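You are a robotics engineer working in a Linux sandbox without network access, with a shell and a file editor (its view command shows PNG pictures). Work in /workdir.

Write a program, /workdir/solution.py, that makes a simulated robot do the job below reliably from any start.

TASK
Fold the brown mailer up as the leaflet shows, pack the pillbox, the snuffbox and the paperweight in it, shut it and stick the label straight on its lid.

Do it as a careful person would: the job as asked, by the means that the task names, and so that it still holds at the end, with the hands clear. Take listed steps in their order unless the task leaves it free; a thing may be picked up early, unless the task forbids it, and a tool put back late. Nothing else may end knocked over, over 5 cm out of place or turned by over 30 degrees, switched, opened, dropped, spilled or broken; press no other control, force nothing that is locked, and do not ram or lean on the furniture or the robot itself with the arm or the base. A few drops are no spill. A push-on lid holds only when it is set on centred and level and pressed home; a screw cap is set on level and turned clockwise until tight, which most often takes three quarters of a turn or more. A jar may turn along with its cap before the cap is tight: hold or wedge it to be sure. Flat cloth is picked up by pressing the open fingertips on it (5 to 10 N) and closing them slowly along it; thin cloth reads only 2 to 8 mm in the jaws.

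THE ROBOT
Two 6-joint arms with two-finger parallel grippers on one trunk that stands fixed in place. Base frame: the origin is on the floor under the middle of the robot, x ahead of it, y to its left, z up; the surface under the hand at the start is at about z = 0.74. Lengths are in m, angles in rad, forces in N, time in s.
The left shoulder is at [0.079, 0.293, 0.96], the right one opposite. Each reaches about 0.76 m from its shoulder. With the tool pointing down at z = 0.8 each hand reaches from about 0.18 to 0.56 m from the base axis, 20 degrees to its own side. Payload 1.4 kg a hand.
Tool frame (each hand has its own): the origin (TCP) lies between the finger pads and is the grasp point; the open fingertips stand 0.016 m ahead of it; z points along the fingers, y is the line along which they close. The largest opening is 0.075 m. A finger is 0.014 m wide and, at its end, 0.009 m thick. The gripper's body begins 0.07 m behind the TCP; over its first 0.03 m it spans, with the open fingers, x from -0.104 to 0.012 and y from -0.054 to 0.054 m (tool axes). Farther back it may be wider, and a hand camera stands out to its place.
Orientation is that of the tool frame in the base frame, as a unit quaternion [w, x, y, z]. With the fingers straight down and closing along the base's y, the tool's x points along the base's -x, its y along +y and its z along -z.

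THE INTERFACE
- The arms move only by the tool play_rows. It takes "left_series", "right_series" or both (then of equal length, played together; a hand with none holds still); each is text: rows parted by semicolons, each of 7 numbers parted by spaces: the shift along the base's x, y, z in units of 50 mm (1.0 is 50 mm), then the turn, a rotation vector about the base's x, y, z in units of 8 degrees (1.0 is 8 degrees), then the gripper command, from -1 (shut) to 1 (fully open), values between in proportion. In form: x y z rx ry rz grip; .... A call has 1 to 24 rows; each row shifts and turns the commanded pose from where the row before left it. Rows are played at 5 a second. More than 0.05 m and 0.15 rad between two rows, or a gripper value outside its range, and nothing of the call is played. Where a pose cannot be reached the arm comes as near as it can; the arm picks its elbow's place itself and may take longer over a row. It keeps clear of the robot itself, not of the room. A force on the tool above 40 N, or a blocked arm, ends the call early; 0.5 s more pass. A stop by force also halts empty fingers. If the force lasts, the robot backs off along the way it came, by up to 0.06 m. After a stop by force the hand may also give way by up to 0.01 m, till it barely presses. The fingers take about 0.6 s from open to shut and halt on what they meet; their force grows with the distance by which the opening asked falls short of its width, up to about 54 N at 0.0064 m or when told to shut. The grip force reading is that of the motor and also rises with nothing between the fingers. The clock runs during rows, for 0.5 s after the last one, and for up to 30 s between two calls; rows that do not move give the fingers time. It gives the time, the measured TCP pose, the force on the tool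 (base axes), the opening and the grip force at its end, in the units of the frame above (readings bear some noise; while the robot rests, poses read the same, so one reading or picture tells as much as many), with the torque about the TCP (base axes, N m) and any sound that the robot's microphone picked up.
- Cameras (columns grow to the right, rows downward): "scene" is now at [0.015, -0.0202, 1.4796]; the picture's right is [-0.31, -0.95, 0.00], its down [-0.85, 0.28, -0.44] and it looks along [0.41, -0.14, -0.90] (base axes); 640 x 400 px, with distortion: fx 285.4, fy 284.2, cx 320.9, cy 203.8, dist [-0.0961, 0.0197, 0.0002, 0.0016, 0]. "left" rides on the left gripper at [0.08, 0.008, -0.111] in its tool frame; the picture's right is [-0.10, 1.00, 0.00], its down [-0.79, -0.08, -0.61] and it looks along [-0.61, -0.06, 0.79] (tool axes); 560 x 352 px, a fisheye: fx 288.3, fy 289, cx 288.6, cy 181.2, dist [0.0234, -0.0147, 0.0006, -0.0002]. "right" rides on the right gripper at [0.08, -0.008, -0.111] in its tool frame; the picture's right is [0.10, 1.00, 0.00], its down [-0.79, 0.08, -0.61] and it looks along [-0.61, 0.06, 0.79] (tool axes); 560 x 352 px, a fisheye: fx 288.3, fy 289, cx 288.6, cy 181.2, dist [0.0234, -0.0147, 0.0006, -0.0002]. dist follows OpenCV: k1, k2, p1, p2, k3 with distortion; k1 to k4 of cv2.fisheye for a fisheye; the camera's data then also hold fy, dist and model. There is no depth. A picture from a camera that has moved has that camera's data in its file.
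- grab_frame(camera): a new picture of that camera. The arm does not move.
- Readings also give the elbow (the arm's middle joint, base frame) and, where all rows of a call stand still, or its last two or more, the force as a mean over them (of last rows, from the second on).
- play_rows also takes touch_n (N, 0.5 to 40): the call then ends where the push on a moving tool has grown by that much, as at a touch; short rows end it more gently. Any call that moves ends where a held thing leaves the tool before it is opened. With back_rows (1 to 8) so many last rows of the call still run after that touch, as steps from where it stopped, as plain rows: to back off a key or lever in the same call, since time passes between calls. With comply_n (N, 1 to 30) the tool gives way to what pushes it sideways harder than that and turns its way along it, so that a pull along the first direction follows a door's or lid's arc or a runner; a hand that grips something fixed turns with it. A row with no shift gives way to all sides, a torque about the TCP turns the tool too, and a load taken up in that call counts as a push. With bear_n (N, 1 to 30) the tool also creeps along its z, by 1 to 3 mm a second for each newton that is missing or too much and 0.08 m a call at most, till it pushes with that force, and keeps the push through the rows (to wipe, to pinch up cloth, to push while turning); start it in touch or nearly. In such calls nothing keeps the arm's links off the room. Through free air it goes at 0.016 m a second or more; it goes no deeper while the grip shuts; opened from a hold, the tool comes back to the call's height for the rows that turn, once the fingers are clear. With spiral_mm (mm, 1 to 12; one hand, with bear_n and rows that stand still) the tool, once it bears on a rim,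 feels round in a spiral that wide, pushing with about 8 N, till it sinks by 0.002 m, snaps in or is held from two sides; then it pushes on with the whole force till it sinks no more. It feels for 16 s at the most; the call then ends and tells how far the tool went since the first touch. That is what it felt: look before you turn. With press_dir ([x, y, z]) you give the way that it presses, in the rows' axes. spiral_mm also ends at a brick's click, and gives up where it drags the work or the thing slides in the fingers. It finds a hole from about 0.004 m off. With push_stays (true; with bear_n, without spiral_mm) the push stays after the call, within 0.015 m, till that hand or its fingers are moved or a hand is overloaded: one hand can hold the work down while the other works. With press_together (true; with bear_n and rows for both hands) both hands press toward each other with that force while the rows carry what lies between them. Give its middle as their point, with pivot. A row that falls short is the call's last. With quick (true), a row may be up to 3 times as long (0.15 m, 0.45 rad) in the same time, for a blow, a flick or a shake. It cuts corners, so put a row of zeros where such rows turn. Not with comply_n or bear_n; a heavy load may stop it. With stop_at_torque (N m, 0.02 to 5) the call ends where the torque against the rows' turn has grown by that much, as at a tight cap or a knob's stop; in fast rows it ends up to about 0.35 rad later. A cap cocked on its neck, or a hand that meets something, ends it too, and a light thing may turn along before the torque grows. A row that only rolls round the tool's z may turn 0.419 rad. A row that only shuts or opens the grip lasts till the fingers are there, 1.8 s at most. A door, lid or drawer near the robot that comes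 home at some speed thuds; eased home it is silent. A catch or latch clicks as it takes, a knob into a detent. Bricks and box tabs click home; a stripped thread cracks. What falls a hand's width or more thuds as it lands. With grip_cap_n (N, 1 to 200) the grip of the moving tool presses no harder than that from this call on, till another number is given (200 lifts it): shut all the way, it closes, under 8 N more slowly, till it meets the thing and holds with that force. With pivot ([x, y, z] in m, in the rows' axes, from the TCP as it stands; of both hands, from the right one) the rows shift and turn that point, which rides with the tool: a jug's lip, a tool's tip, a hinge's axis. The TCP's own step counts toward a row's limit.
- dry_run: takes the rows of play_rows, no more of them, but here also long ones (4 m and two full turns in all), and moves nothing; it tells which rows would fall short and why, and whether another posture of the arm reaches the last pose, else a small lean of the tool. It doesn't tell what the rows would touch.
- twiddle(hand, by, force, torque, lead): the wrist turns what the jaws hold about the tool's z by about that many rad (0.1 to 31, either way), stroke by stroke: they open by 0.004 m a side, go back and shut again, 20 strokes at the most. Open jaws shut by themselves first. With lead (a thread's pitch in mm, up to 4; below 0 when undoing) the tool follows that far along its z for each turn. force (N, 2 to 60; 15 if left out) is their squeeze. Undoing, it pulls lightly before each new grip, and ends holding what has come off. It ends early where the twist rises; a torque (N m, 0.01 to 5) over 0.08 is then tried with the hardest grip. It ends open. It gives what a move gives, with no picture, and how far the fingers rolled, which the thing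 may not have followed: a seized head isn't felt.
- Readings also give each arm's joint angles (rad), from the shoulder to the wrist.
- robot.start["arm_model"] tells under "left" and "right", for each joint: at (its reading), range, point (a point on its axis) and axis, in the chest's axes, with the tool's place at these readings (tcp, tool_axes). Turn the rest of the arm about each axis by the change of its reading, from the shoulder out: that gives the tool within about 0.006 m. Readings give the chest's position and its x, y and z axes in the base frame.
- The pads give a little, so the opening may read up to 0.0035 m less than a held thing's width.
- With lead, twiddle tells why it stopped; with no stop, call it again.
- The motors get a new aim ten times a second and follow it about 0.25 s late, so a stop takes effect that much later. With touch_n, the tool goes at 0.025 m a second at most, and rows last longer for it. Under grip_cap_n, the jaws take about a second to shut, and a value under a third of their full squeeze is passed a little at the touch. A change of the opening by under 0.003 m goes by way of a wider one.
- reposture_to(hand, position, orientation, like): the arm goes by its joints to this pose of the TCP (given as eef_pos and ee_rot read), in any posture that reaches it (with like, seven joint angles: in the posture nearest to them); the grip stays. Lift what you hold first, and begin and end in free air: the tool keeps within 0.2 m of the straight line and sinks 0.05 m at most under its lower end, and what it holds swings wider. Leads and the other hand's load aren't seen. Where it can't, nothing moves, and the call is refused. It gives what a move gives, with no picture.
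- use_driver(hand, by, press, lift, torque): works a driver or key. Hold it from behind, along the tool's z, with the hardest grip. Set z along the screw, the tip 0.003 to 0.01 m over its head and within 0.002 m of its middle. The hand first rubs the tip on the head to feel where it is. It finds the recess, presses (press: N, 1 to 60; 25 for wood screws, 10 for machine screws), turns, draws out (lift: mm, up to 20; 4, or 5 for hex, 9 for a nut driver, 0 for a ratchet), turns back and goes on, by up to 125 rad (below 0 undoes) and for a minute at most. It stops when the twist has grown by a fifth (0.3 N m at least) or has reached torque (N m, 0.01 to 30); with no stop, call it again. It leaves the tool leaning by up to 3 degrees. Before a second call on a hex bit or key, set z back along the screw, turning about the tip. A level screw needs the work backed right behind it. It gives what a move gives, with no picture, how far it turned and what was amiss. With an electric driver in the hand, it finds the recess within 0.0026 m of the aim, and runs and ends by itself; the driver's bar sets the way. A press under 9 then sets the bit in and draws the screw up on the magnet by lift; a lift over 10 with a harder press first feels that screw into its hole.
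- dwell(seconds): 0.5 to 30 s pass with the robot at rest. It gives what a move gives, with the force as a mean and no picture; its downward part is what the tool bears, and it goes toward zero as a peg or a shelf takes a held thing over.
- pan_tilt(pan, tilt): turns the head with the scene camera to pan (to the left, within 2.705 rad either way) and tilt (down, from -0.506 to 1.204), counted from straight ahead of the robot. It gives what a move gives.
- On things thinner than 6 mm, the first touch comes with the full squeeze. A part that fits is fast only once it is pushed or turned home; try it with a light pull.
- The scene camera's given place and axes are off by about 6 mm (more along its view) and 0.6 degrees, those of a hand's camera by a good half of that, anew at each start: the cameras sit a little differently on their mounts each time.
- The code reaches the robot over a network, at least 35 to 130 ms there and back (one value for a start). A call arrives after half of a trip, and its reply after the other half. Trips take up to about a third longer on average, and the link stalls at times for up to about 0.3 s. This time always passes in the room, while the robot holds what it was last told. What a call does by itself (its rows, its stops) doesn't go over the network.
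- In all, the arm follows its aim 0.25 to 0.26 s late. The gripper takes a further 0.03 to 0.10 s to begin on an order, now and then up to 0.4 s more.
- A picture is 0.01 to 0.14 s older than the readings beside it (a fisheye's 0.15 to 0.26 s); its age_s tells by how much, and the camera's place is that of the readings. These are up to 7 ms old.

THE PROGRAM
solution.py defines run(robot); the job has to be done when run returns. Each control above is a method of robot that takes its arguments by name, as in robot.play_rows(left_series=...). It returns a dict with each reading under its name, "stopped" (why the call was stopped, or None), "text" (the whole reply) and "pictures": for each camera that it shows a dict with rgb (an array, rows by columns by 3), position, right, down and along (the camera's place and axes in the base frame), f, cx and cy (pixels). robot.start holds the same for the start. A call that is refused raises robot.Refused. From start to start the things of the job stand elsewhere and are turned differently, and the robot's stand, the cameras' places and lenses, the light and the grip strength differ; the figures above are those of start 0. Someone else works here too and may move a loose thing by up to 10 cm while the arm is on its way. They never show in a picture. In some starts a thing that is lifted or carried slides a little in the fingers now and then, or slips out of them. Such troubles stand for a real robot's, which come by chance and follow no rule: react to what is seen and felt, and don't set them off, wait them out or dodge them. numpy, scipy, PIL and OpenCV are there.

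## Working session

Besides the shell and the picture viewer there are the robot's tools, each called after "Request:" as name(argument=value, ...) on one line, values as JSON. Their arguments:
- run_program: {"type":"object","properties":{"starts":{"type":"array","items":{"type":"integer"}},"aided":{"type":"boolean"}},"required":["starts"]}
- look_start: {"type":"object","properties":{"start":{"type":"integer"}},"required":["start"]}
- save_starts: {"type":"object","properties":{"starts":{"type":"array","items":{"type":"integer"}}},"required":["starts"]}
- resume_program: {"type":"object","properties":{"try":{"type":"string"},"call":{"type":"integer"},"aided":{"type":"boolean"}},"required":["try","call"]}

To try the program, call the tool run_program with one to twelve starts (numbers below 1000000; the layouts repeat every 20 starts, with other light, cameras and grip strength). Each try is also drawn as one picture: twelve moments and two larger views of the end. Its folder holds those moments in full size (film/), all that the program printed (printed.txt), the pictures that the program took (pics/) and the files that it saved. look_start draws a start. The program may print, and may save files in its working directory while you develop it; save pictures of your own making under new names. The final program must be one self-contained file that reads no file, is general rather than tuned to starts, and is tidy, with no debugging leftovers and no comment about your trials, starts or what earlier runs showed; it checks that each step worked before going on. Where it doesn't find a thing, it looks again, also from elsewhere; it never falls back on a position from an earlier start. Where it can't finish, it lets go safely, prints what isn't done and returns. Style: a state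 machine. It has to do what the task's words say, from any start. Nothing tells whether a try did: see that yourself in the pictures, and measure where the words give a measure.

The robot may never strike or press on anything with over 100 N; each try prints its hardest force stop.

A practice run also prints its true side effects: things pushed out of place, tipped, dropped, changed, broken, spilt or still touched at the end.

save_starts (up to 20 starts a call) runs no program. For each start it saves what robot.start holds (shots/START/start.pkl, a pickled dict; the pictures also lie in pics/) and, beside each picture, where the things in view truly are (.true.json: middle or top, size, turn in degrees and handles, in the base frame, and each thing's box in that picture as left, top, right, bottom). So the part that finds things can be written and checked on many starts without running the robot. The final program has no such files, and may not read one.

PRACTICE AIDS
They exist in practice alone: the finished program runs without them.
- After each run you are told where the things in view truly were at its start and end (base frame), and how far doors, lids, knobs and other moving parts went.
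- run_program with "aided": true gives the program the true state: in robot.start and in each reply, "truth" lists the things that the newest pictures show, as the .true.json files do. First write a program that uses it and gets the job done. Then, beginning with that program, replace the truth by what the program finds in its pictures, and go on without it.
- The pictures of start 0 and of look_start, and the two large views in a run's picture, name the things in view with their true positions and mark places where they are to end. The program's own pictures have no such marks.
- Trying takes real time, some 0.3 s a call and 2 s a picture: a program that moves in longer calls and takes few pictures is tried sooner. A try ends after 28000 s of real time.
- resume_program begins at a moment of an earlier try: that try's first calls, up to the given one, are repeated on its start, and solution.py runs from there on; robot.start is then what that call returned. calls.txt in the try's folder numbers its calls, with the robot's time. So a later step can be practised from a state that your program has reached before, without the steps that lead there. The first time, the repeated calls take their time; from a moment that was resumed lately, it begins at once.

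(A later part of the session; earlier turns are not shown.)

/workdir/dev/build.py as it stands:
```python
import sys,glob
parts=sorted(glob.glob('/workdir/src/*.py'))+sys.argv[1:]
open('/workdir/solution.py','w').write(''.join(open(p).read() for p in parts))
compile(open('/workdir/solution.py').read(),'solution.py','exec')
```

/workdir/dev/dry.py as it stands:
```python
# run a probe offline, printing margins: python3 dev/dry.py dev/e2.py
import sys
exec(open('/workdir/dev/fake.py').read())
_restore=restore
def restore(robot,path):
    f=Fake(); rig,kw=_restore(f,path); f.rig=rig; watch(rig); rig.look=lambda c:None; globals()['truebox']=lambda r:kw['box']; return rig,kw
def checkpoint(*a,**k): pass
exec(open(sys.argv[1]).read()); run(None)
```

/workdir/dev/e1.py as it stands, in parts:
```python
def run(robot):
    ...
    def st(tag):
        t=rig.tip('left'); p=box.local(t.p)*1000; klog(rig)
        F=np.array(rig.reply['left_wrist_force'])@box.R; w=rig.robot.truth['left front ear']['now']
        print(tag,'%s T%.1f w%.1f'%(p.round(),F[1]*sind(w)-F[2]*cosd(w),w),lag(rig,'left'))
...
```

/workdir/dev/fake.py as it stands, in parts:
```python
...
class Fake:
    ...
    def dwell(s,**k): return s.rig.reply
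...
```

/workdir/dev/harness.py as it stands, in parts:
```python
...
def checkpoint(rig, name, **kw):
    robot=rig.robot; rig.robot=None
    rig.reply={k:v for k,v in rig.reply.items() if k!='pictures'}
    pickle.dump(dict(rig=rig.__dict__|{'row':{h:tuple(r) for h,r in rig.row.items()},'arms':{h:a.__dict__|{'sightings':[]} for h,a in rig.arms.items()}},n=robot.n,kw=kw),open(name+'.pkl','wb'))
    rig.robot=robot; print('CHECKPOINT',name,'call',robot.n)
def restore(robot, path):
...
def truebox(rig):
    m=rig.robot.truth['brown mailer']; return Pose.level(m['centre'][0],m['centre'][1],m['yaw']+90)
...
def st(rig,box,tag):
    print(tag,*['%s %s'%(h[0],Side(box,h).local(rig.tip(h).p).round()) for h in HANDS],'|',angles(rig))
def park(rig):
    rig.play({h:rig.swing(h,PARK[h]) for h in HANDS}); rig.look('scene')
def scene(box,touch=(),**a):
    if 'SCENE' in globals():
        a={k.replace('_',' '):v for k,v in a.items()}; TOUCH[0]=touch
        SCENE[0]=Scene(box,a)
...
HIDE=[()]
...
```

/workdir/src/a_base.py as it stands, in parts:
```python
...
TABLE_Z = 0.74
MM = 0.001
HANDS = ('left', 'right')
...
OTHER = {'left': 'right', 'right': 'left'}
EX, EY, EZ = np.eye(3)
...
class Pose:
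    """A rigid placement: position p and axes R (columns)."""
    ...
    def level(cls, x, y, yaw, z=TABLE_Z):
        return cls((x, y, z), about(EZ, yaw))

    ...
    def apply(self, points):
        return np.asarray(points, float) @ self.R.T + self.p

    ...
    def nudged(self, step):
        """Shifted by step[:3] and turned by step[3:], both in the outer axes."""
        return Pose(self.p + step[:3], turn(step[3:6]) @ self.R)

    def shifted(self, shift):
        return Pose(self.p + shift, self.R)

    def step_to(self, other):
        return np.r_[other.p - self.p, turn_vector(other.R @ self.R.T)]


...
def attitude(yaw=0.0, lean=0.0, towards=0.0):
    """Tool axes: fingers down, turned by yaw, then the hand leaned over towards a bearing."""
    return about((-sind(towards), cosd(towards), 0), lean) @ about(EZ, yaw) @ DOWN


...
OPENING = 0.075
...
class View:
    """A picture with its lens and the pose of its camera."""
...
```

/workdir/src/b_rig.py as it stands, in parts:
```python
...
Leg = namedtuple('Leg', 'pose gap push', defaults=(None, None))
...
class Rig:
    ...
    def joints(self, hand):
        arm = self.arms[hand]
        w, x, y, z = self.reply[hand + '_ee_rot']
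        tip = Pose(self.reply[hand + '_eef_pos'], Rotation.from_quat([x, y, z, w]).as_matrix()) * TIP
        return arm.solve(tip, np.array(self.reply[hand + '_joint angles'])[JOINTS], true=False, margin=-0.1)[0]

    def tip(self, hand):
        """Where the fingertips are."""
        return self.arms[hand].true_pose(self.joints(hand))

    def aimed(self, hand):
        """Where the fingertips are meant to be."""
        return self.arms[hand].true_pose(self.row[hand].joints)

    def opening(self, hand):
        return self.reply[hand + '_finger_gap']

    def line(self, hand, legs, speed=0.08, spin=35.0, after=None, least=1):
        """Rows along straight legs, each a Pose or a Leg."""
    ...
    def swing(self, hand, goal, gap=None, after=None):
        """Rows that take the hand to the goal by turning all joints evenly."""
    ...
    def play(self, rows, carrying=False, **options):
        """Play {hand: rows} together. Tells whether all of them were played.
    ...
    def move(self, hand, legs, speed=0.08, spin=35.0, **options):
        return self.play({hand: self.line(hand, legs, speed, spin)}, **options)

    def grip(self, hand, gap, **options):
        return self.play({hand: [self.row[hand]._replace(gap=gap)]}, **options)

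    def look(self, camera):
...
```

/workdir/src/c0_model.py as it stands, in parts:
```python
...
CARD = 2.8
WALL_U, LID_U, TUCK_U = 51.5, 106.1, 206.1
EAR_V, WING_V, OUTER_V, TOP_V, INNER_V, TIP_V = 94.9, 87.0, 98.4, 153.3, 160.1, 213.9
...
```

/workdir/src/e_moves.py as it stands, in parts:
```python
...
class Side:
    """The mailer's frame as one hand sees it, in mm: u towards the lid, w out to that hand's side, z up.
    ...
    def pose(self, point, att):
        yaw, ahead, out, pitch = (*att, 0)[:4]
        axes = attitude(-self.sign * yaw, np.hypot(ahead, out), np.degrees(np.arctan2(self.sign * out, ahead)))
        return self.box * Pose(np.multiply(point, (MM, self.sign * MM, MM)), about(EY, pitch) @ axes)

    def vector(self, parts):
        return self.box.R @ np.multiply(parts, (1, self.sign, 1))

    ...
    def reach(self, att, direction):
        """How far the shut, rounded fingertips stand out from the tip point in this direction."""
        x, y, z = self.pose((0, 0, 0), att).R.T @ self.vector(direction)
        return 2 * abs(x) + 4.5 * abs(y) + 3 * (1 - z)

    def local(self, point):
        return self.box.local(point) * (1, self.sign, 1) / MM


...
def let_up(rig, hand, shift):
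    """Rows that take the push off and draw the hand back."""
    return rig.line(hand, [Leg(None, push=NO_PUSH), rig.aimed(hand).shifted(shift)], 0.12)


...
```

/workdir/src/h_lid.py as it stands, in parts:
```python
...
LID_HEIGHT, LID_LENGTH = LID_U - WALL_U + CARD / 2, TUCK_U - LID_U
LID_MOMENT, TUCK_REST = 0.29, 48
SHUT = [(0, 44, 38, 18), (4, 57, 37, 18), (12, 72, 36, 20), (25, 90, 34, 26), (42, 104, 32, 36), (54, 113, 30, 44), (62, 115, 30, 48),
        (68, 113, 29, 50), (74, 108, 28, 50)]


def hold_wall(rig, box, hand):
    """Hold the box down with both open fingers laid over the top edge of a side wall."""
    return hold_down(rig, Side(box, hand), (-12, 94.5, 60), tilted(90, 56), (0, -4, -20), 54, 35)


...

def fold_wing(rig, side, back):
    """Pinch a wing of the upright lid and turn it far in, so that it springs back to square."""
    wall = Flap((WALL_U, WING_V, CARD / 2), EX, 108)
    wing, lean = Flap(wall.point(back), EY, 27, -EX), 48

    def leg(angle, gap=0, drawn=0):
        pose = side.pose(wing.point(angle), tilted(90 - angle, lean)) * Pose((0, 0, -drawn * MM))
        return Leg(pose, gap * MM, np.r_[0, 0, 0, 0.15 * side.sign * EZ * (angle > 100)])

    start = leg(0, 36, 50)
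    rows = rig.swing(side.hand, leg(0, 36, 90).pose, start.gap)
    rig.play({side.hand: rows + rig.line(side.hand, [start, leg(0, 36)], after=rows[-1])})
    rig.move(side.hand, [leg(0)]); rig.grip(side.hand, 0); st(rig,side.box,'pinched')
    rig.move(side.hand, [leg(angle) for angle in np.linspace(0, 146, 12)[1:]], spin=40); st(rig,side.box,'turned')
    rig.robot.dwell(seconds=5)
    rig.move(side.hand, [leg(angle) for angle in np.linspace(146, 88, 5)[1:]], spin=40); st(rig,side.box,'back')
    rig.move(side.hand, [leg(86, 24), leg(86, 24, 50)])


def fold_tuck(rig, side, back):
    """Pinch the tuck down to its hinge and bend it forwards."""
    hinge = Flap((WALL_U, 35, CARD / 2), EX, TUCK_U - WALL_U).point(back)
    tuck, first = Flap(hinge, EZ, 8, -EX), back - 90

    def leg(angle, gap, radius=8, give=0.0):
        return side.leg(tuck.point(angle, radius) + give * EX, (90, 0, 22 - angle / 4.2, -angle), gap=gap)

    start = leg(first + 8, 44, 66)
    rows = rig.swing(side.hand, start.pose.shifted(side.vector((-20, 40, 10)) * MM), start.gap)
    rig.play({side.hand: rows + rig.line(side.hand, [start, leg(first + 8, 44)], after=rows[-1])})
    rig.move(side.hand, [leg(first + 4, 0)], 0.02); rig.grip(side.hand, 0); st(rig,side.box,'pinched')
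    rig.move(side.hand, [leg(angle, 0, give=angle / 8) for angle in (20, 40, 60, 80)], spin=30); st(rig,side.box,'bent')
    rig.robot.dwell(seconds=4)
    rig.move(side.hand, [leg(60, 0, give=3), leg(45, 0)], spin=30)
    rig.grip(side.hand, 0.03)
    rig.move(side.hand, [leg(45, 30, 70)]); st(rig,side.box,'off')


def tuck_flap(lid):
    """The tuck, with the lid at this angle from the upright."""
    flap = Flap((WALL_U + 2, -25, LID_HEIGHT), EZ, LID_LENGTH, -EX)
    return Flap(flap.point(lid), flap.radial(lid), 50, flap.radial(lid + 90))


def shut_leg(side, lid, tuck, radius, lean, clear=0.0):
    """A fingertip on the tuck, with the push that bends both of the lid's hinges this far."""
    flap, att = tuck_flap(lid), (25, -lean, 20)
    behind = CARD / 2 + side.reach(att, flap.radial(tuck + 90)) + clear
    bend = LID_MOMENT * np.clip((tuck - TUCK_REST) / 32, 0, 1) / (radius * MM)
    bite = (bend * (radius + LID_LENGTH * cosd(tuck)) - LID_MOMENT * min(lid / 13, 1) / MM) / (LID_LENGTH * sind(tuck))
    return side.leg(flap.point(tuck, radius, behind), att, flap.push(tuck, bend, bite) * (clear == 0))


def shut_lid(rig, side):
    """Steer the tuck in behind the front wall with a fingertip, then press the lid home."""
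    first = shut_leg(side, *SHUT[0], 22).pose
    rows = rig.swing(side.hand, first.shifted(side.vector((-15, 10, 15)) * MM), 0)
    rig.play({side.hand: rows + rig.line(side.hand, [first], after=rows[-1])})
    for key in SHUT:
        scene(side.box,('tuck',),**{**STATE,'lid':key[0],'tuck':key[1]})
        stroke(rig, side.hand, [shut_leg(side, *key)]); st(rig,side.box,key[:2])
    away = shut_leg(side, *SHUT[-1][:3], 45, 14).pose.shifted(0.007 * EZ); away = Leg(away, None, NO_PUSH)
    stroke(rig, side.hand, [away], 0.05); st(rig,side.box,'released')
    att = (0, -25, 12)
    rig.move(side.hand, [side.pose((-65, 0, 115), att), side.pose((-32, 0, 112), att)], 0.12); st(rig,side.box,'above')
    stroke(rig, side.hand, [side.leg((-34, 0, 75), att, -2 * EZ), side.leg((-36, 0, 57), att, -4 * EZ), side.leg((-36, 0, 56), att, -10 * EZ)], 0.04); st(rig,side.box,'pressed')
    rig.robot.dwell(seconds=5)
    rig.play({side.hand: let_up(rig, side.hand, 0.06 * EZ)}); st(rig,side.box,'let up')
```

```bash
cd /workdir
python3 - <<'E'
s=open('/workdir/src/h_lid.py').read()
a=s.index('def hold_wall'); b=s.index('def fold_wing')
s=s[:a]+'''def drag_box(rig, box, goal):
    """Pinch the folded box by its front wall and slide it to the goal."""
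    point, att, step = np.array([-WALL_U - 2, 10, 30]), (90, 0, 30), box.step_to(goal)
    first, last, above = Side(box, 'right'), Side(goal, 'right'), np.array([0, 28, 50])
    rows = rig.swing('right', first.pose(point + 2 * above, att), 0.04)
    rig.play({'right': rows + rig.line('right', [first.pose(point, att)], after=rows[-1])})
    rig.grip('right', 0)
    way = [Side(box.nudged(step * share), 'right').pose(point, att) for share in np.linspace(0, 1, 5)[1:]]
    rig.move('right', way, 0.06, 20)
    rig.move('right', [last.leg(point, att, gap=20), last.leg(point + 1.5 * above, att)])


def block_box(rig, side):
    """Stand a fingertip against the front end of a side wall, so that the box cannot turn that way."""
    att = (0, -20, 35)
    point = np.array([-36, OUTER_V + CARD / 2 + side.reach(att, -EY) - 1, 28])
    rows = rig.swing(side.hand, side.pose(point + (0, 50, 60), att), 0)
    rig.play({side.hand: rows + rig.line(side.hand, [side.pose(point + 12 * EY, att), side.pose(point, att)], after=rows[-1])})


def unblock_box(rig, side):
    rig.play({side.hand: let_up(rig, side.hand, side.vector((0, 60, 50)) * MM)})


'''+s[b:]
s=s.replace('''        return side.leg(tuck.point(angle, radius) + give * EX, (90, 0, 22 - angle / 4.2, -angle), gap=gap)
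''','''        push = np.array([2.5, 0, -6]) * (gap == 0) * np.clip(angle / 15, 0, 1) * give
        return side.leg(tuck.point(angle, radius), (90, 0, 22 - angle / 4.2, -angle), push, gap)
''').replace("leg(angle, 0, give=angle / 8)","leg(angle, 0, give=1)").replace("leg(60, 0, give=3)","leg(60, 0, give=0.4)")
s=s.replace('''SHUT = [(0, 44, 38, 18), (4, 57, 37, 18), (12, 72, 36, 20), (25, 90, 34, 26), (42, 104, 32, 36), (54, 113, 30, 44), (62, 115, 30, 48),
        (68, 113, 29, 50), (74, 108, 28, 50)]''','''SHUT = [(0, 44, 38, 0, 18), (2, 60, 38, 0.4, 18), (4, 80, 37, 1, 18), (6, 105, 35, 1, 24), (8, 128, 33, 1, 32), (25, 120, 32, 0.7, 36), (42, 116, 31, 0.6, 42),
        (54, 114, 30, 0.55, 46), (62, 114, 30, 0.55, 48), (68, 113, 29, 0.5, 50), (74, 108, 28, 0.4, 50)]''')
s=s.replace("def shut_leg(side, lid, tuck, radius, lean, clear=0.0)","def shut_leg(side, lid, tuck, radius, load, lean, clear=0.0)").replace("np.clip((tuck - TUCK_REST) / 32, 0, 1)","load").replace("*SHUT[-1][:3], 45","*SHUT[-1][:4], 45").replace("WALL_U + 2, -25,","WALL_U + 2, 0,")
s=s.replace("st(rig,side.box,key[:2])","st(rig,side.box,key[:2])\n        if key[1]==128: rig.robot.dwell(seconds=4)")
s=s.replace("LID_MOMENT, TUCK_REST = 0.29, 48","LID_MOMENT = 0.29")
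open('/workdir/src/h_lid.py','w').write(s)
E
cat > dev/e2.py <<'E'
STATE={'back':88,'front':86}
def run(robot):
    HIDE[0]='RBe LBe RFe LFe Ri Li Ro Lo Rt Lt'.split()
    rig,kw=restore(robot,'/workdir/runs/074_start16/p11.pkl'); box=kw['box']; state=STATE
    for h in HANDS: state.update({h+' back ear':90,h+' front ear':90,h+' outer':90,h+' top':90,h+' inner':90,h+' wing':78})
    rig.move('left',[rig.aimed('left').shifted((0,0.04,0.08))]); park(rig); box=truebox(rig); scene(box,('front',),**state)
    drag_box(rig,box,Pose.level(0.405,0,0)); st(rig,box,'dragged'); park(rig); box=truebox(rig) if 'SCENE' not in globals() else Pose.level(0.405,0,0); side=Side(box,'right')
    checkpoint(rig,'p11',box=box)
    scene(box,('tuck',),**state)
    fold_tuck(rig,side,87); state['tuck']=48; park(rig); box=truebox(rig) if 'SCENE' not in globals() else box; side=Side(box,'right'); scene(box,('tuck',),**state)
    checkpoint(rig,'p12',box=box)
    shut_lid(rig,side)
    park(rig); rig.robot.dwell(seconds=10); rig.look('scene'); st(rig,box,'end')
    checkpoint(rig,'p13',box=truebox(rig))
E
python3 dev/dry.py dev/e2.py 2>&1| grep -E 'real|other|card|block|table|lim|Fail|Err' | uniq | cut -c1-200;  python3 dev/build.py dev/harness.py dev/e2.py
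```

```text
park<run         l.lim 10(j4@14/15) r.lim 9(j4@14/15)
drag_box<run     r.lim 11(j4@0/23) r.card 9(body/right wing@20/23)
grip<drag_box    r.card 0(finger/front@0/1)
move<drag_box    r.card -1(finger/front@0/4)
move<drag_box    r.card 3(finger/front@0/7)
park<run         l.lim 10(j4@0/14) r.lim 9(j4@13/14)
fold_tuck<run    r.lim 9(j4@0/21)
move<fold_tuck   r.card 1(finger/tuck@0/1)
grip<fold_tuck   r.card 1(finger/tuck@0/1)
move<fold_tuck   r.card -1(finger/tuck@0/16)
move<fold_tuck   r.card 2(tip/lid@6/7)
grip<fold_tuck   r.card 5(finger/tuck@0/1)
park<run         l.lim 10(j4@0/17) r.lim 9(j4@16/17)
shut_lid<run     r.lim 10(j4@0/18)
stroke<shut_lid  r.card 10(finger/tuck@1/2)
stroke<shut_lid  r.card 11(finger/tuck@1/2)
stroke<shut_lid  r.card 0(tip/lid@0/3)
stroke<shut_lid  r.card -1(tip/lid@0/3)
stroke<shut_lid  r.card 2(tip/lid@0/2)
stroke<shut_lid  r.card 3(tip/front@0/1)
stroke<shut_lid  r.block 23(cam@0/1) r.card -4(tip/front@0/1)
stroke<shut_lid  r.block 5(cam@1/2) r.card -2(tip/front@0/2)
move<shut_lid    r.block 4(cam@0/7) r.card 9(tip/front@0/7)
stroke<shut_lid  r.card -6(finger/lid@8/10)
shut_lid<run     r.card -6(finger/lid@0/6)
park<run         l.lim 10(j4@0/16) r.lim 9(j4@15/16)
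```

Request:
resume_program(try="074_start16", call=266, aided=true)

```text
start 16: the program ran to its end; ended at 721 s after 41 calls; force stops 0; side effects: none; picture: runs/075_start16/film.png
truly, at the start (base frame, m): brown mailer middle [0.369, -0.034, 0.741], turned -101.0 degrees; pillbox middle [0.295, 0.306, 0.751], turned -124.0 degrees; brown mailer inside top [0.373, -0.035, 0.743], turned -101.0 degrees; snuffbox middle [0.502, 0.289, 0.751], turned -43.0 degrees; paperweight middle [0.364, 0.264, 0.751], turned -109.0 degrees; label middle [0.346, -0.382, 0.815], turned -68.0 degrees; label feeder middle [0.388, -0.365, 0.777], turned -68.0 degrees; brown mailer left front ear middle [0.316, 0.096, 0.741], turned to -0.0 degrees (shut 90.0, open 0.0); brown mailer left inner wall middle [0.406, 0.149, 0.741], turned to -0.0 degrees (shut 90.0, open 0.0); brown mailer left wall top middle [0.4, 0.12, 0.741], turned to -0.0 degrees (shut 90.0, open 0.0); brown mailer left outer wall middle [0.394, 0.09, 0.741], turned to -0.0 degrees (shut 90.0, open 0.0); brown mailer front wall middle [0.292, -0.018, 0.741], turned to 0.0 degrees (shut 90.0, open 0.0); brown mailer left back ear middle [0.469, 0.066, 0.741], turned to 0.0 degrees (shut 90.0, open 0.0); brown mailer right inner wall middle [0.333, -0.217, 0.741], turned to 0.0 degrees (shut 90.0, open 0.0); brown mailer back wall middle [0.447, -0.049, 0.741], turned to -0.0 degrees (shut 90.0, open 0.0); brown mailer right wall top middle [0.339, -0.188, 0.741], turned to -0.0 degrees (shut 90.0, open 0.0)
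truly, at the end (base frame, m): brown mailer middle [0.287, 0.059, 0.741], turned -98.0 degrees; pillbox middle [0.295, 0.306, 0.751], turned -124.0 degrees; brown mailer inside top [0.291, 0.058, 0.743], turned -98.0 degrees; snuffbox middle [0.502, 0.289, 0.751], turned -43.0 degrees; paperweight middle [0.364, 0.264, 0.751], turned -109.0 degrees; label middle [0.345, -0.383, 0.815], turned -68.0 degrees; label feeder middle [0.387, -0.365, 0.777], turned -68.0 degrees; brown mailer left lid wing middle [0.32, 0.146, 0.842], turned to 78.6 degrees (shut 90.0, open 0.0); brown mailer left wall top middle [0.3, 0.153, 0.796], turned to 90.8 degrees (shut 90.0, open 0.0); brown mailer left front ear middle [0.271, 0.157, 0.768], turned to 89.4 degrees (shut 90.0, open 0.0); brown mailer left outer wall middle [0.3, 0.156, 0.769], turned to 89.5 degrees (shut 90.0, open 0.0); brown mailer left inner wall middle [0.299, 0.149, 0.77], turned to 88.5 degrees (shut 90.0, open 0.0); brown mailer tuck flap middle [0.295, 0.058, 0.905], turned to 51.8 degrees (shut 90.0, open 0.0); brown mailer lid middle [0.327, 0.054, 0.845], turned to 10.6 degrees (shut 90.0, open 0.0); brown mailer right lid wing middle [0.296, -0.035, 0.842], turned to 77.3 degrees (shut 90.0, open 0.0); brown mailer front wall middle [0.236, 0.066, 0.769], turned to 89.4 degrees (shut 90.0, open 0.0)
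truly, parts that move: brown mailer left front ear turns from 90 (shut) to 0 (open) degrees: -0 at the start, -0 to 89.4 on the way, 89.4 at the end; brown mailer left inner wall turns from 90 (shut) to 0 (open) degrees: -0 at the start, -0 to 93.9 on the way, 88.5 at the end; brown mailer left wall top turns from 90 (shut) to 0 (open) degrees: -0 at the start, -0 to 90.8 on the way, 90.8 at the end; brown mailer left outer wall turns from 90 (shut) to 0 (open) degrees: -0 at the start, -0 to 90.4 on the way, 89.5 at the end; brown mailer front wall turns from 90 (shut) to 0 (open) degrees: 0 at the start, 0 to 89.5 on the way, 89.4 at the end; brown mailer left back ear turns from 90 (shut) to 0 (open) degrees: 0 at the start, 0 to 89.4 on the way, 89.4 at the end; brown mailer right inner wall turns from 90 (shut) to 0 (open) degrees: 0 at the start, 0 to 94.8 on the way, 92.7 at the end; brown mailer back wall turns from 90 (shut) to 0 (open) degrees: -0 at the start, -0 to 91.4 on the way, 91.4 at the end
dragged l [-234.  366.  232.] r [-85.  75. 104.] | B=86 F=89 lid=2 Rlidw=77 tuck=-4 | box [405 0 741] 0 t0
CHECKPOINT p11 call 275
pinched l [-164.  400.  232.] r [ 59.  38. 165.] | B=86 F=89 Llidw=78 lid=3 Rlidw=77 | box [410 0 743] 0 t1
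bent l [-164.  400.  232.] r [ 53.  36. 152.] | B=86 F=89 Llidw=78 lid=6 Rlidw=77 tuck=91 | box [392 24 756] -18 t16
off l [-164.  400.  232.] r [  9.  36. 204.] | B=86 F=89 Llidw=78 lid=1 Rlidw=77 tuck=49 | box [411 11 741] -5 t0
CHECKPOINT p12 call 285
(0, 44) l [-204.  373.  232.] r [ 32.   1. 188.] | B=86 F=89 Llidw=78 lid=2 Rlidw=77 tuck=49 | box [411 11 741] -5 t0
(2, 60) l [-204.  373.  232.] r [ 20.   5. 166.] | B=87 F=89 Llidw=78 lid=6 Rlidw=77 tuck=54 | box [388 13 741] -7 t0
(4, 80) l [-204.  373.  232.] r [ 21.   9. 156.] | B=90 F=89 Llidw=78 lid=7 Rlidw=77 tuck=53 | box [388 13 741] -7 t0
(6, 105) l [-204.  373.  232.] r [ 21.   9. 144.] | B=91 F=89 Llidw=78 lid=10 Rlidw=77 tuck=51 | box [387 13 741] -7 t0
(8, 128) l [-204.  373.  232.] r [  2.  28. 101.] | B=91 Llidw=78 lid=5 Rlidw=77 tuck=51 | box [331 17 741] -9 t0
(25, 120) l [-204.  373.  232.] r [-11.  20. 105.] | B=91 Llidw=78 lid=11 Rlidw=77 tuck=51 | box [323 23 741] -9 t0
(42, 116) l [-204.  373.  232.] r [-19.  10. 105.] | B=91 Llidw=78 lid=8 Rlidw=77 tuck=51 | box [294 36 741] -9 t0
(54, 114) l [-204.  373.  232.] r [-18.   2. 107.] | B=91 Llidw=78 lid=13 Rlidw=77 tuck=60 | box [297 44 741] -7 t0
(62, 114) l [-204.  373.  232.] r [-16.  -8. 109.] | B=91 Llidw=78 lid=17 Rlidw=77 tuck=65 | box [303 52 741] -6 t0
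(68, 113) l [-204.  373.  232.] r [-15. -15. 108.] | B=91 Llidw=78 lid=24 Rlidw=78 tuck=63 | box [312 58 741] -6 t0
(74, 108) l [-204.  373.  232.] r [-16. -19. 109.] | B=91 Llidw=78 lid=25 Rlidw=79 tuck=65 | box [313 61 741] -6 t0
released l [-204.  373.  232.] r [-39. -26. 100.] | B=91 F=89 Llidw=79 lid=26 Rlidw=79 tuck=58 | box [296 64 741] -2 t0
above l [-204.  373.  232.] r [-32.   2. 112.] | B=91 Llidw=78 lid=10 Rlidw=77 tuck=51 | box [268 58 741] -11 t0
pressed l [-204.  373.  232.] r [-66.  27.  27.] | B=91 F=89 lid=23 Rlidw=77 tuck=83 | box [279 46 742] -7 t0
let up l [-204.  373.  232.] r [-39.  -1. 116.] | B=91 Llidw=78 lid=10 Rlidw=77 tuck=51 | box [287 59 741] -8 t0
end l [-204.  373.  232.] r [-135.  424.  230.] | F=89 Llidw=78 lid=10 Rlidw=77 tuck=51 | box [287 59 741] -8 t0
CHECKPOINT p13 call 307
```

```bash
cd /workdir; head -8 runs/075_start16/printed.txt | cut -c1-220
```

```text
dragged l [-234.  366.  232.] r [-85.  75. 104.] | B=86 F=89 lid=2 Rlidw=77 tuck=-4 | box [405 0 741] 0 t0
CHECKPOINT p11 call 275
pinched l [-164.  400.  232.] r [ 59.  38. 165.] | B=86 F=89 Llidw=78 lid=3 Rlidw=77 | box [410 0 743] 0 t1
bent l [-164.  400.  232.] r [ 53.  36. 152.] | B=86 F=89 Llidw=78 lid=6 Rlidw=77 tuck=91 | box [392 24 756] -18 t16
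off l [-164.  400.  232.] r [  9.  36. 204.] | B=86 F=89 Llidw=78 lid=1 Rlidw=77 tuck=49 | box [411 11 741] -5 t0
CHECKPOINT p12 call 285
(0, 44) l [-204.  373.  232.] r [ 32.   1. 188.] | B=86 F=89 Llidw=78 lid=2 Rlidw=77 tuck=49 | box [411 11 741] -5 t0
(2, 60) l [-204.  373.  232.] r [ 20.   5. 166.] | B=87 F=89 Llidw=78 lid=6 Rlidw=77 tuck=54 | box [388 13 741] -7 t0
```

```bash
cd /workdir
cat dev/off.py; ls shots/0 shots/0/pics; python3 - <<'E'
import json,glob,numpy as np
for n in range(20):
    T={}
    for f in glob.glob(f'shots/{n}/pics/*.true.json'):
        d=json.load(open(f))
        for t in (d if isinstance(d,list) else d['things']): T[t['name']]=t
    if n==0: print([T[k] for k in T if 'mailer ' not in k])
    g=lambda k:(' %4d %4d %4d'%(*(np.array(T[k].get('centre',T[k].get('top')))[:2]*1000),T[k].get('yaw',0)) if k in T else '    -    -    -')
    print('%2d'%n,*[k[:4]+g(k) for k in ('brown mailer','pillbox','snuffbox','paperweight','label','label feeder')],sep=' |')
E
```

```text
# offline: load src + harness, and a start
import glob,pickle,sys
exec(''.join(open(p).read() for p in sorted(glob.glob('/workdir/src/*.py'))+['/workdir/dev/harness.py']))
def start(n): return pickle.load(open('/workdir/shots/%d/start.pkl'%n,'rb'))
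import json
def things(n):
    d=json.load(open('/workdir/shots/%d/pics/000_scene.true.json'%n))
    if not isinstance(d,list): d=[v for v in d.values() if isinstance(v,list) and v and isinstance(v[0],dict)][0]
    return {t['name']:t for t in d}
shots/0:
pics
start.pkl

shots/0/pics:
000_left.json
000_left.png
000_left.true.json
000_right.json
000_right.png
000_right.true.json
000_scene.json
000_scene.png
000_scene.true.json
[{'name': 'brown mailer', 'centre': [0.33, -0.073, 0.741], 'size': [0.196, 0.103, 0.003], 'yaw': -83.0, 'tilt': 0, 'foot_top_z': [0.74, 0.743], 'box': [20, 10, 171, 141]}, {'name': 'pillbox', 'centre': [0.241, 0.11, 0.751], 'size': [0.04, 0.04, 0.022], 'yaw': -53.0, 'tilt': 0, 'foot_top_z': [0.74, 0.762], 'box': [180, -46, 229, -2]}, {'name': 'snuffbox', 'centre': [0.573, 0.23, 0.751], 'size': [0.034, 0.05, 0.022], 'yaw': 42.0, 'tilt': 0, 'foot_top_z': [0.74, 0.762], 'box': [310, 207, 347, 242]}, {'name': 'paperweight', 'centre': [0.346, 0.192, 0.751], 'size': [0.038, 0.038, 0.023], 'yaw': 153.0, 'tilt': 0, 'foot_top_z': [0.74, 0.763], 'box': [275, 46, 311, 81]}, {'name': 'label', 'centre': [0.425, -0.435, 0.815], 'size': [0.05, 0.075, 0.0], 'yaw': -109.0, 'tilt': 0, 'foot_top_z': [0.815, 0.816], 'box': [-41, 177, -28, 211]}]
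 0 |brow  330  -73  -83 |pill  241  110  -53 |snuf  573  230   42 |pape  346  192  153 |labe  425 -435 -109 |labe    -    -    -
 1 |brow  332   15 -101 |pill  419  370 -180 |snuf  407  280   41 |pape  547  294  164 |labe  478 -236 -115 |labe    -    -    -
 2 |brow  262 -159  -86 |pill  466  242   96 |snuf  224  207   72 |pape  438  104  -84 |labe  438 -447  -83 |labe    -    -    -
 3 |brow  410 -106  -65 |pill  456  249 -122 |snuf  718  213   43 |pape  605  156 -146 |labe  408 -481  -69 |labe  451 -465  -69
 4 |brow  245  -82  -72 |pill  333  146   63 |snuf  218  257  -94 |pape  431   85  139 |labe  445 -456  -68 |labe    -    -    -
 5 |brow  257 -151 -115 |pill  526  141   35 |snuf  260  148  128 |pape  482   62  169 |labe  345 -448  -75 |labe  389 -436  -75
 6 |brow  295  -26  -86 |pill  462  172   75 |snuf  511  357  -85 |pape  416  352 -119 |labe  375 -325 -112 |labe    -    -    -
 7 |brow  300  -30  -94 |pill  383  213  -12 |snuf  431  354 -105 |pape  268  238   43 |labe  389 -351  -97 |labe    -    -    -
 8 |brow  278 -121  -88 |pill  503  223   82 |snuf  347  216   85 |pape  428  123  178 |labe  480 -330 -111 |labe    -    -    -
 9 |brow  344   60  -75 |pill  632  274   78 |snuf  359  376   16 |pape  433  281 -127 |labe  403 -240 -123 |labe    -    -    -
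10 |brow  324 -100  -68 |pill  289  154  179 |snuf  391  140   11 |pape  469  112   85 |labe  309 -460  -80 |labe  353 -452  -80
11 |brow  383  -94 -122 |pill  321  127 -168 |snuf  396  172   95 |pape  553   97  103 |labe  454 -501  -68 |labe    -    -    -
12 |brow  285   63 -117 |pill  279  430   85 |snuf  295  307  -13 |pape  383  391 -144 |labe  251 -250 -125 |labe  288 -276 -125
13 |brow  310   14 -106 |pill  230  329 -107 |snuf  422  371 -162 |pape  480  260  -49 |labe  393 -310  -72 |labe    -    -    -
14 |brow  208   90  -90 |pill  218  499  -69 |snuf  355  329  148 |pape  376  444  172 |labe  334 -255 -115 |labe    -    -    -
15 |brow  380 -159  -89 |pill  337  266 -116 |snuf  332  126  -69 |pape  482   71  167 |labe  494 -409  -79 |labe    -    -    -
16 |brow  369  -34 -101 |pill  295  306 -124 |snuf  502  289  -43 |pape  364  264 -109 |labe  346 -382  -68 |labe  388 -365  -68
17 |brow  270  -12  -73 |pill  213  335  -85 |snuf  329  216   19 |pape  252  232  -21 |labe  463 -358  -71 |labe    -    -    -
18 |brow  366   24  -88 |pill  281  282  143 |snuf  400  284  130 |pape  480  285  120 |labe  505 -415 -120 |labe    -    -    -
19 |brow  318  -82  -81 |pill  286  268  -89 |snuf  509  176   -7 |pape  353  280   43 |labe  326 -406  -80 |labe    -    -    -
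```

View /workdir/v/top.png

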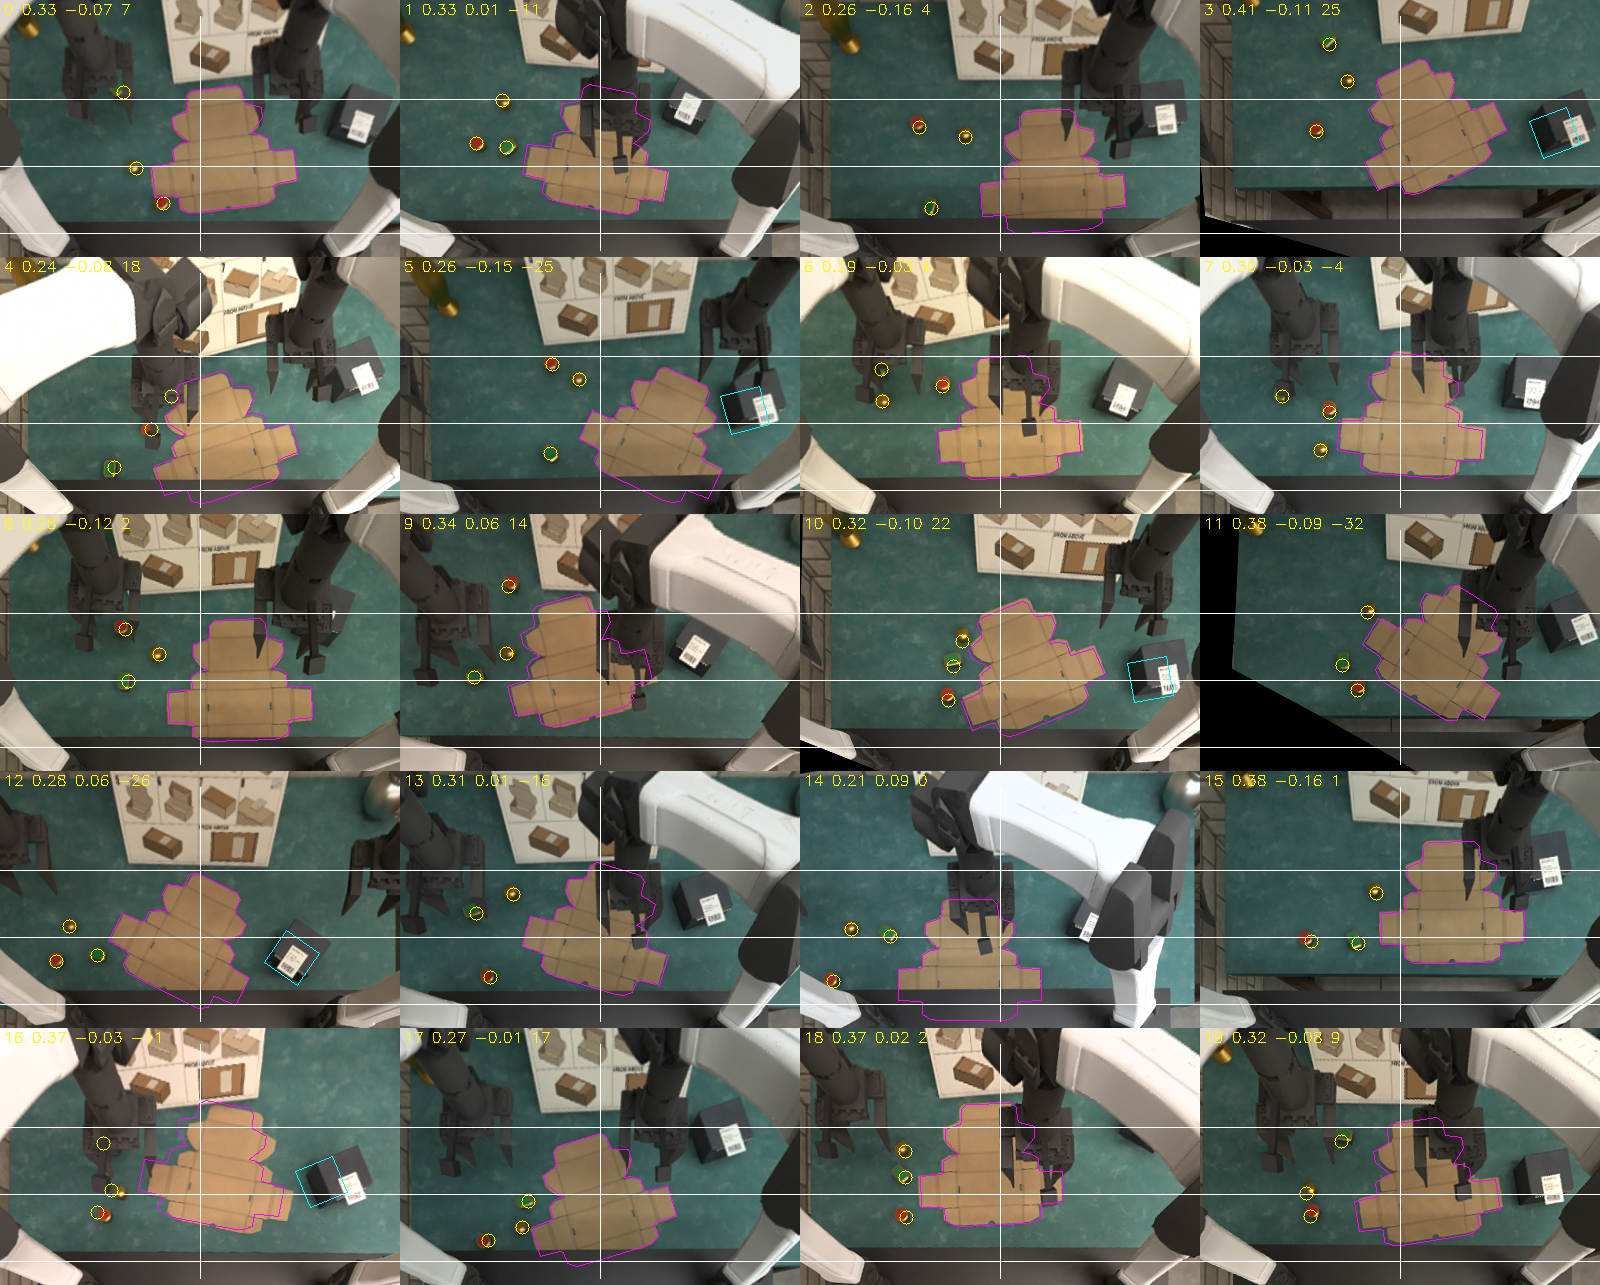

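```bash
cd /workdir; cat > src/i_things.py <<'E'


# ---------------------------------------------------------- things to pack

Thing = namedtuple('Thing', 'width length height place')
THINGS = {'pillbox': Thing(40, 40, 22, (8, -45, 35)),
          'paperweight': Thing(38, 38, 23, (8, 45, 35)),
          'snuffbox': Thing(34, 50, 22, (-12, 0, 29))}
GRASP_HEIGHT = 11 * MM


def grasp_pose(spot, yaw, lean):
    """The tip pose that has a thing standing on this spot between the left hand's pads."""
    return Pose(spot + GRASP_HEIGHT * EZ, attitude(yaw, lean, yaw + 180)) * Pose((0, 0, 6 * MM))


def pick(rig, name, grasp):
    """Grasp a thing and lift it a little. Tells whether it is in the hand."""
    width = THINGS[name].width * MM
    rig.move('left', [Leg(grasp.shifted(0.035 * EZ), width + 0.026), grasp], 0.07)
    rig.grip('left', 0)
    lifted = rig.move('left', [grasp.shifted(0.025 * EZ)], 0.06, carrying=True)
    print('  picked', name, rig.opening('left'), rig.reply['left_wrist_force'])
    return lifted and abs(rig.opening('left') - width) < 0.006


def put_down(rig, name, way):
    """Carry the thing along the way, let it go at the end and draw the hand up. Tells whether it got there."""
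    if not rig.move('left', way[:-1], 0.12, carrying=True):
        return False
    print('  above', (rig.tip('left').p - rig.aimed('left').p) / MM)
    rig.move('left', way[-1:], 0.05, carrying=True)
    print('  down', (rig.tip('left').p - rig.aimed('left').p) / MM, rig.opening('left'))
    rig.grip('left', (THINGS[name].width + 6) * MM)
    rig.move('left', way[-2:-1])
    return True


def pack(rig, name, box, yaw):
    u, v, lean = THINGS[name].place
    goal = grasp_pose(box.apply(np.array([u, v, CARD]) * MM), box.yaw, lean)
    beside = grasp_pose(box.apply((-0.03, 0.17, 0.07)), box.yaw, lean)
    rig.play({'left': rig.swing('left', beside, 0)}) if 0 else None
    return put_down(rig, name, [rig.aimed('left').shifted(0.04 * EZ), beside, goal.shifted(box.R @ (-0.004, 0, 0.068)), goal])
E
cat >> dev/harness.py <<'E'
def snap(rig,cam,name):
    if 'SCENE' in globals(): return
    v=rig.look(cam)
    pickle.dump(dict(rgb=v.rgb,focal=v.focal,centre=v.centre,dist=v.dist,fisheye=v.fisheye,pose=(v.pose.p,v.pose.R),name=v.name,truth=rig.robot.truth,
        hands={h:(rig.tip(h).p,rig.tip(h).R,rig.opening(h),rig.joints(h)) for h in HANDS}),open('snap_%s.pkl'%name,'wb')); return v
def unsnap(path):
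    d=pickle.load(open(path,'rb')); v=View(dict(rgb=d['rgb'],f=d['focal'][0],fy=d['focal'][1],cx=d['centre'][0]+.5,cy=d['centre'][1]+.5,dist=d['dist'],model='fisheye' if d['fisheye'] else ''),Pose(*d['pose']),d['name'])
    v.truth=d['truth']; v.hands=d['hands']; return v
E
cat > dev/e2.py <<'E'
STATE={'back':88,'front':86}
def run(robot):
    HIDE[0]='RBe LBe RFe LFe Ri Li Ro Lo Rt Lt'.split()
    rig,kw=restore(robot,'/workdir/runs/075_start16/p11.pkl'); box=kw['box']; state=STATE
    for h in HANDS: state.update({h+' back ear':90,h+' front ear':90,h+' outer':90,h+' top':90,h+' inner':90,h+' wing':78})
    scene(box,(),**state); snap(rig,'scene','s0')
    for name,(x,y,yaw) in dict(pillbox=(0.295,0.306,-70),paperweight=(0.364,0.264,-40),snuffbox=(0.502,0.289,-133+180)).items():
        g=grasp_pose(np.array([x,y,TABLE_Z]),yaw,THINGS[name].place[2] if name!='snuffbox' else 29)
        rig.play({'left':rig.swing('left',g*Pose((0.0,0,-0.07)),OPENING)}); rig.grip('left',OPENING); snap(rig,'left',name)
        print(pick(rig,name,g)); snap(rig,'left',name+'_held')
        print(pack(rig,name,box,yaw)); snap(rig,'left',name+'_put'); st(rig,box,'put')
        rig.move('left',[rig.aimed('left').shifted((-0.03,0.12,0.03))],0.15)
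    park(rig); snap(rig,'scene','s1'); print({n:(box.local(rig.robot.truth[n]['centre'])/MM,rig.robot.truth[n]['tilt']) for n in THINGS if n in rig.robot.truth} if 'SCENE' not in globals() else '')
    checkpoint(rig,'p11',box=truebox(rig))
E
python3 dev/dry.py dev/e2.py 2>&1| grep -E 'real|other|card|block|table|lim|Fail|Err' | uniq | cut -c1-200;  python3 dev/build.py dev/harness.py dev/e2.py
```

```text
move<put_down    l.block 24(cam@6/22) l.card 9(body/tuck@21/22)
move<put_down    l.card -8(body/right wing@6/7)
grip<put_down    l.card -8(body/right wing@0/1)
move<put_down    l.card -5(body/right wing@0/5)
move<put_down    l.card 9(body/tuck@13/14)
move<put_down    l.card -8(body/left wing@6/7)
grip<put_down    l.card -8(body/left wing@0/1)
move<put_down    l.card -5(body/left wing@0/5)
move<run         l.card 0(finger/left wing@0/5)
move<put_down    l.card 11(tip/left top@12/18)
move<put_down    l.card 5(finger/front@6/7)
grip<put_down    l.card 5(finger/front@0/1)
move<put_down    l.card 11(body/lid@0/5)
park<run         l.lim 10(j4@11/12) r.lim 9(j4@0/12)
```

```bash
cd /workdir; cat > dev/e2.py <<'E'
STATE={'back':88,'front':86}
DRY='SCENE' in globals()
def run(robot):
    HIDE[0]='RBe LBe RFe LFe Ri Li Ro Lo Rt Lt'.split()
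    rig,kw=restore(robot,'/workdir/runs/069_start16/p10left.pkl'); state=STATE; park(rig); box=truebox(rig)
    for h in HANDS: state.update({h+' back ear':90,h+' front ear':90,h+' outer':90,h+' top':90,h+' inner':90})
    scene(box,(),**state); snap(rig,'scene','s0')
    for name,(x,y,yaw) in dict(pillbox=(0.295,0.306,-70),paperweight=(0.364,0.264,-40),snuffbox=(0.502,0.289,-133+180)).items():
        g=grasp_pose(np.array([x,y,TABLE_Z]),yaw,THINGS[name].place[2] if name!='snuffbox' else 29)
        rig.play({'left':rig.swing('left',g*Pose((0.0,0,-0.07)),OPENING)}); rig.grip('left',OPENING); snap(rig,'left',name)
        print(pick(rig,name,g)); snap(rig,'left',name+'_held')
        print(pack(rig,name,box,yaw)); snap(rig,'left',name+'_put'); st(rig,box,'put')
        rig.move('left',[rig.aimed('left').shifted((-0.03,0.12,0.03))],0.15)
    park(rig); snap(rig,'scene','s1'); box=truebox(rig); print({n:(box.local(rig.robot.truth[n]['centre'])/MM,rig.robot.truth[n]['tilt']) for n in THINGS if n in rig.robot.truth} if not DRY else '')
    checkpoint(rig,'p11',box=box)
    for hand in ('left','right'):
        o=OTHER[hand]; scene(box,(o+' outer',),**state); side=Side(box,hand)
        block_box(rig,Side(box,o))
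        scene(box,(o+' outer',hand+' wing',),**state)
        fold_wing(rig,side,87); st(rig,box,'wing')
        state[hand+' wing']=82; scene(box,(),**state)
        unblock_box(rig,Side(box,o)); park(rig); box=truebox(rig)
    checkpoint(rig,'p12',box=box)
E
python3 dev/dry.py dev/e2.py 2>&1| grep -E 'real|other|card|block|table|lim|Fail|Err' | uniq | cut -c1-200;  python3 dev/build.py dev/harness.py dev/e2.py
```

```text
park<run         l.lim 10(j4@0/1) r.lim 9(j4@0/1)
move<put_down    l.card 9(body/tuck@21/22)
move<put_down    l.card 5(body/right wing@6/7)
grip<put_down    l.card 0(finger/right top@0/1)
move<put_down    l.card 3(finger/right top@0/5)
move<put_down    l.card 9(body/tuck@13/14)
move<put_down    l.card 5(body/left wing@6/7)
grip<put_down    l.card 0(finger/left top@0/1)
move<put_down    l.card 4(finger/left top@0/5)
move<put_down    l.card 11(tip/left top@12/18)
move<put_down    l.card 5(finger/front@6/7)
grip<put_down    l.card 5(finger/front@0/1)
move<put_down    l.card 11(body/lid@0/5)
park<run         l.lim 10(j4@11/12) r.lim 9(j4@0/12)
block_box<run    r.card 1(tip/right front ear@16/17)
fold_wing<run    l.lim 11(j4@0/23)
move<fold_wing   l.card 1(finger/left wing@0/1)
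grip<fold_wing   l.card 1(finger/left wing@0/1)
move<fold_wing   l.card -8(body/tuck@21/22) other 0(cam@21/22) real 12(cam@21/22)
move<fold_wing   l.card -2(body/tuck@0/8) other 10(cam@0/8) real 20(cam@0/8)
unblock_b<run    r.card -1(tip/right outer@0/5)
park<run         l.lim 10(j4@12/13) r.lim 9(j4@10/13)
block_box<run    l.card 1(tip/left front ear@16/17)
fold_wing<run    r.lim 10(j4@0/22)
move<fold_wing   r.card 1(finger/right wing@0/1)
grip<fold_wing   r.card 1(finger/right wing@0/1)
move<fold_wing   r.lim 7(j4@21/22) r.card -8(body/tuck@21/22) other 0(body@21/22) real 15(body@21/22)
move<fold_wing   r.card -2(body/tuck@0/8) other 13(body@0/8)
unblock_b<run    l.card -1(tip/left outer@0/5)
park<run         l.lim 10(j4@10/13) r.lim 9(j4@12/13) r.card 10(tip/right wing@0/13)
```

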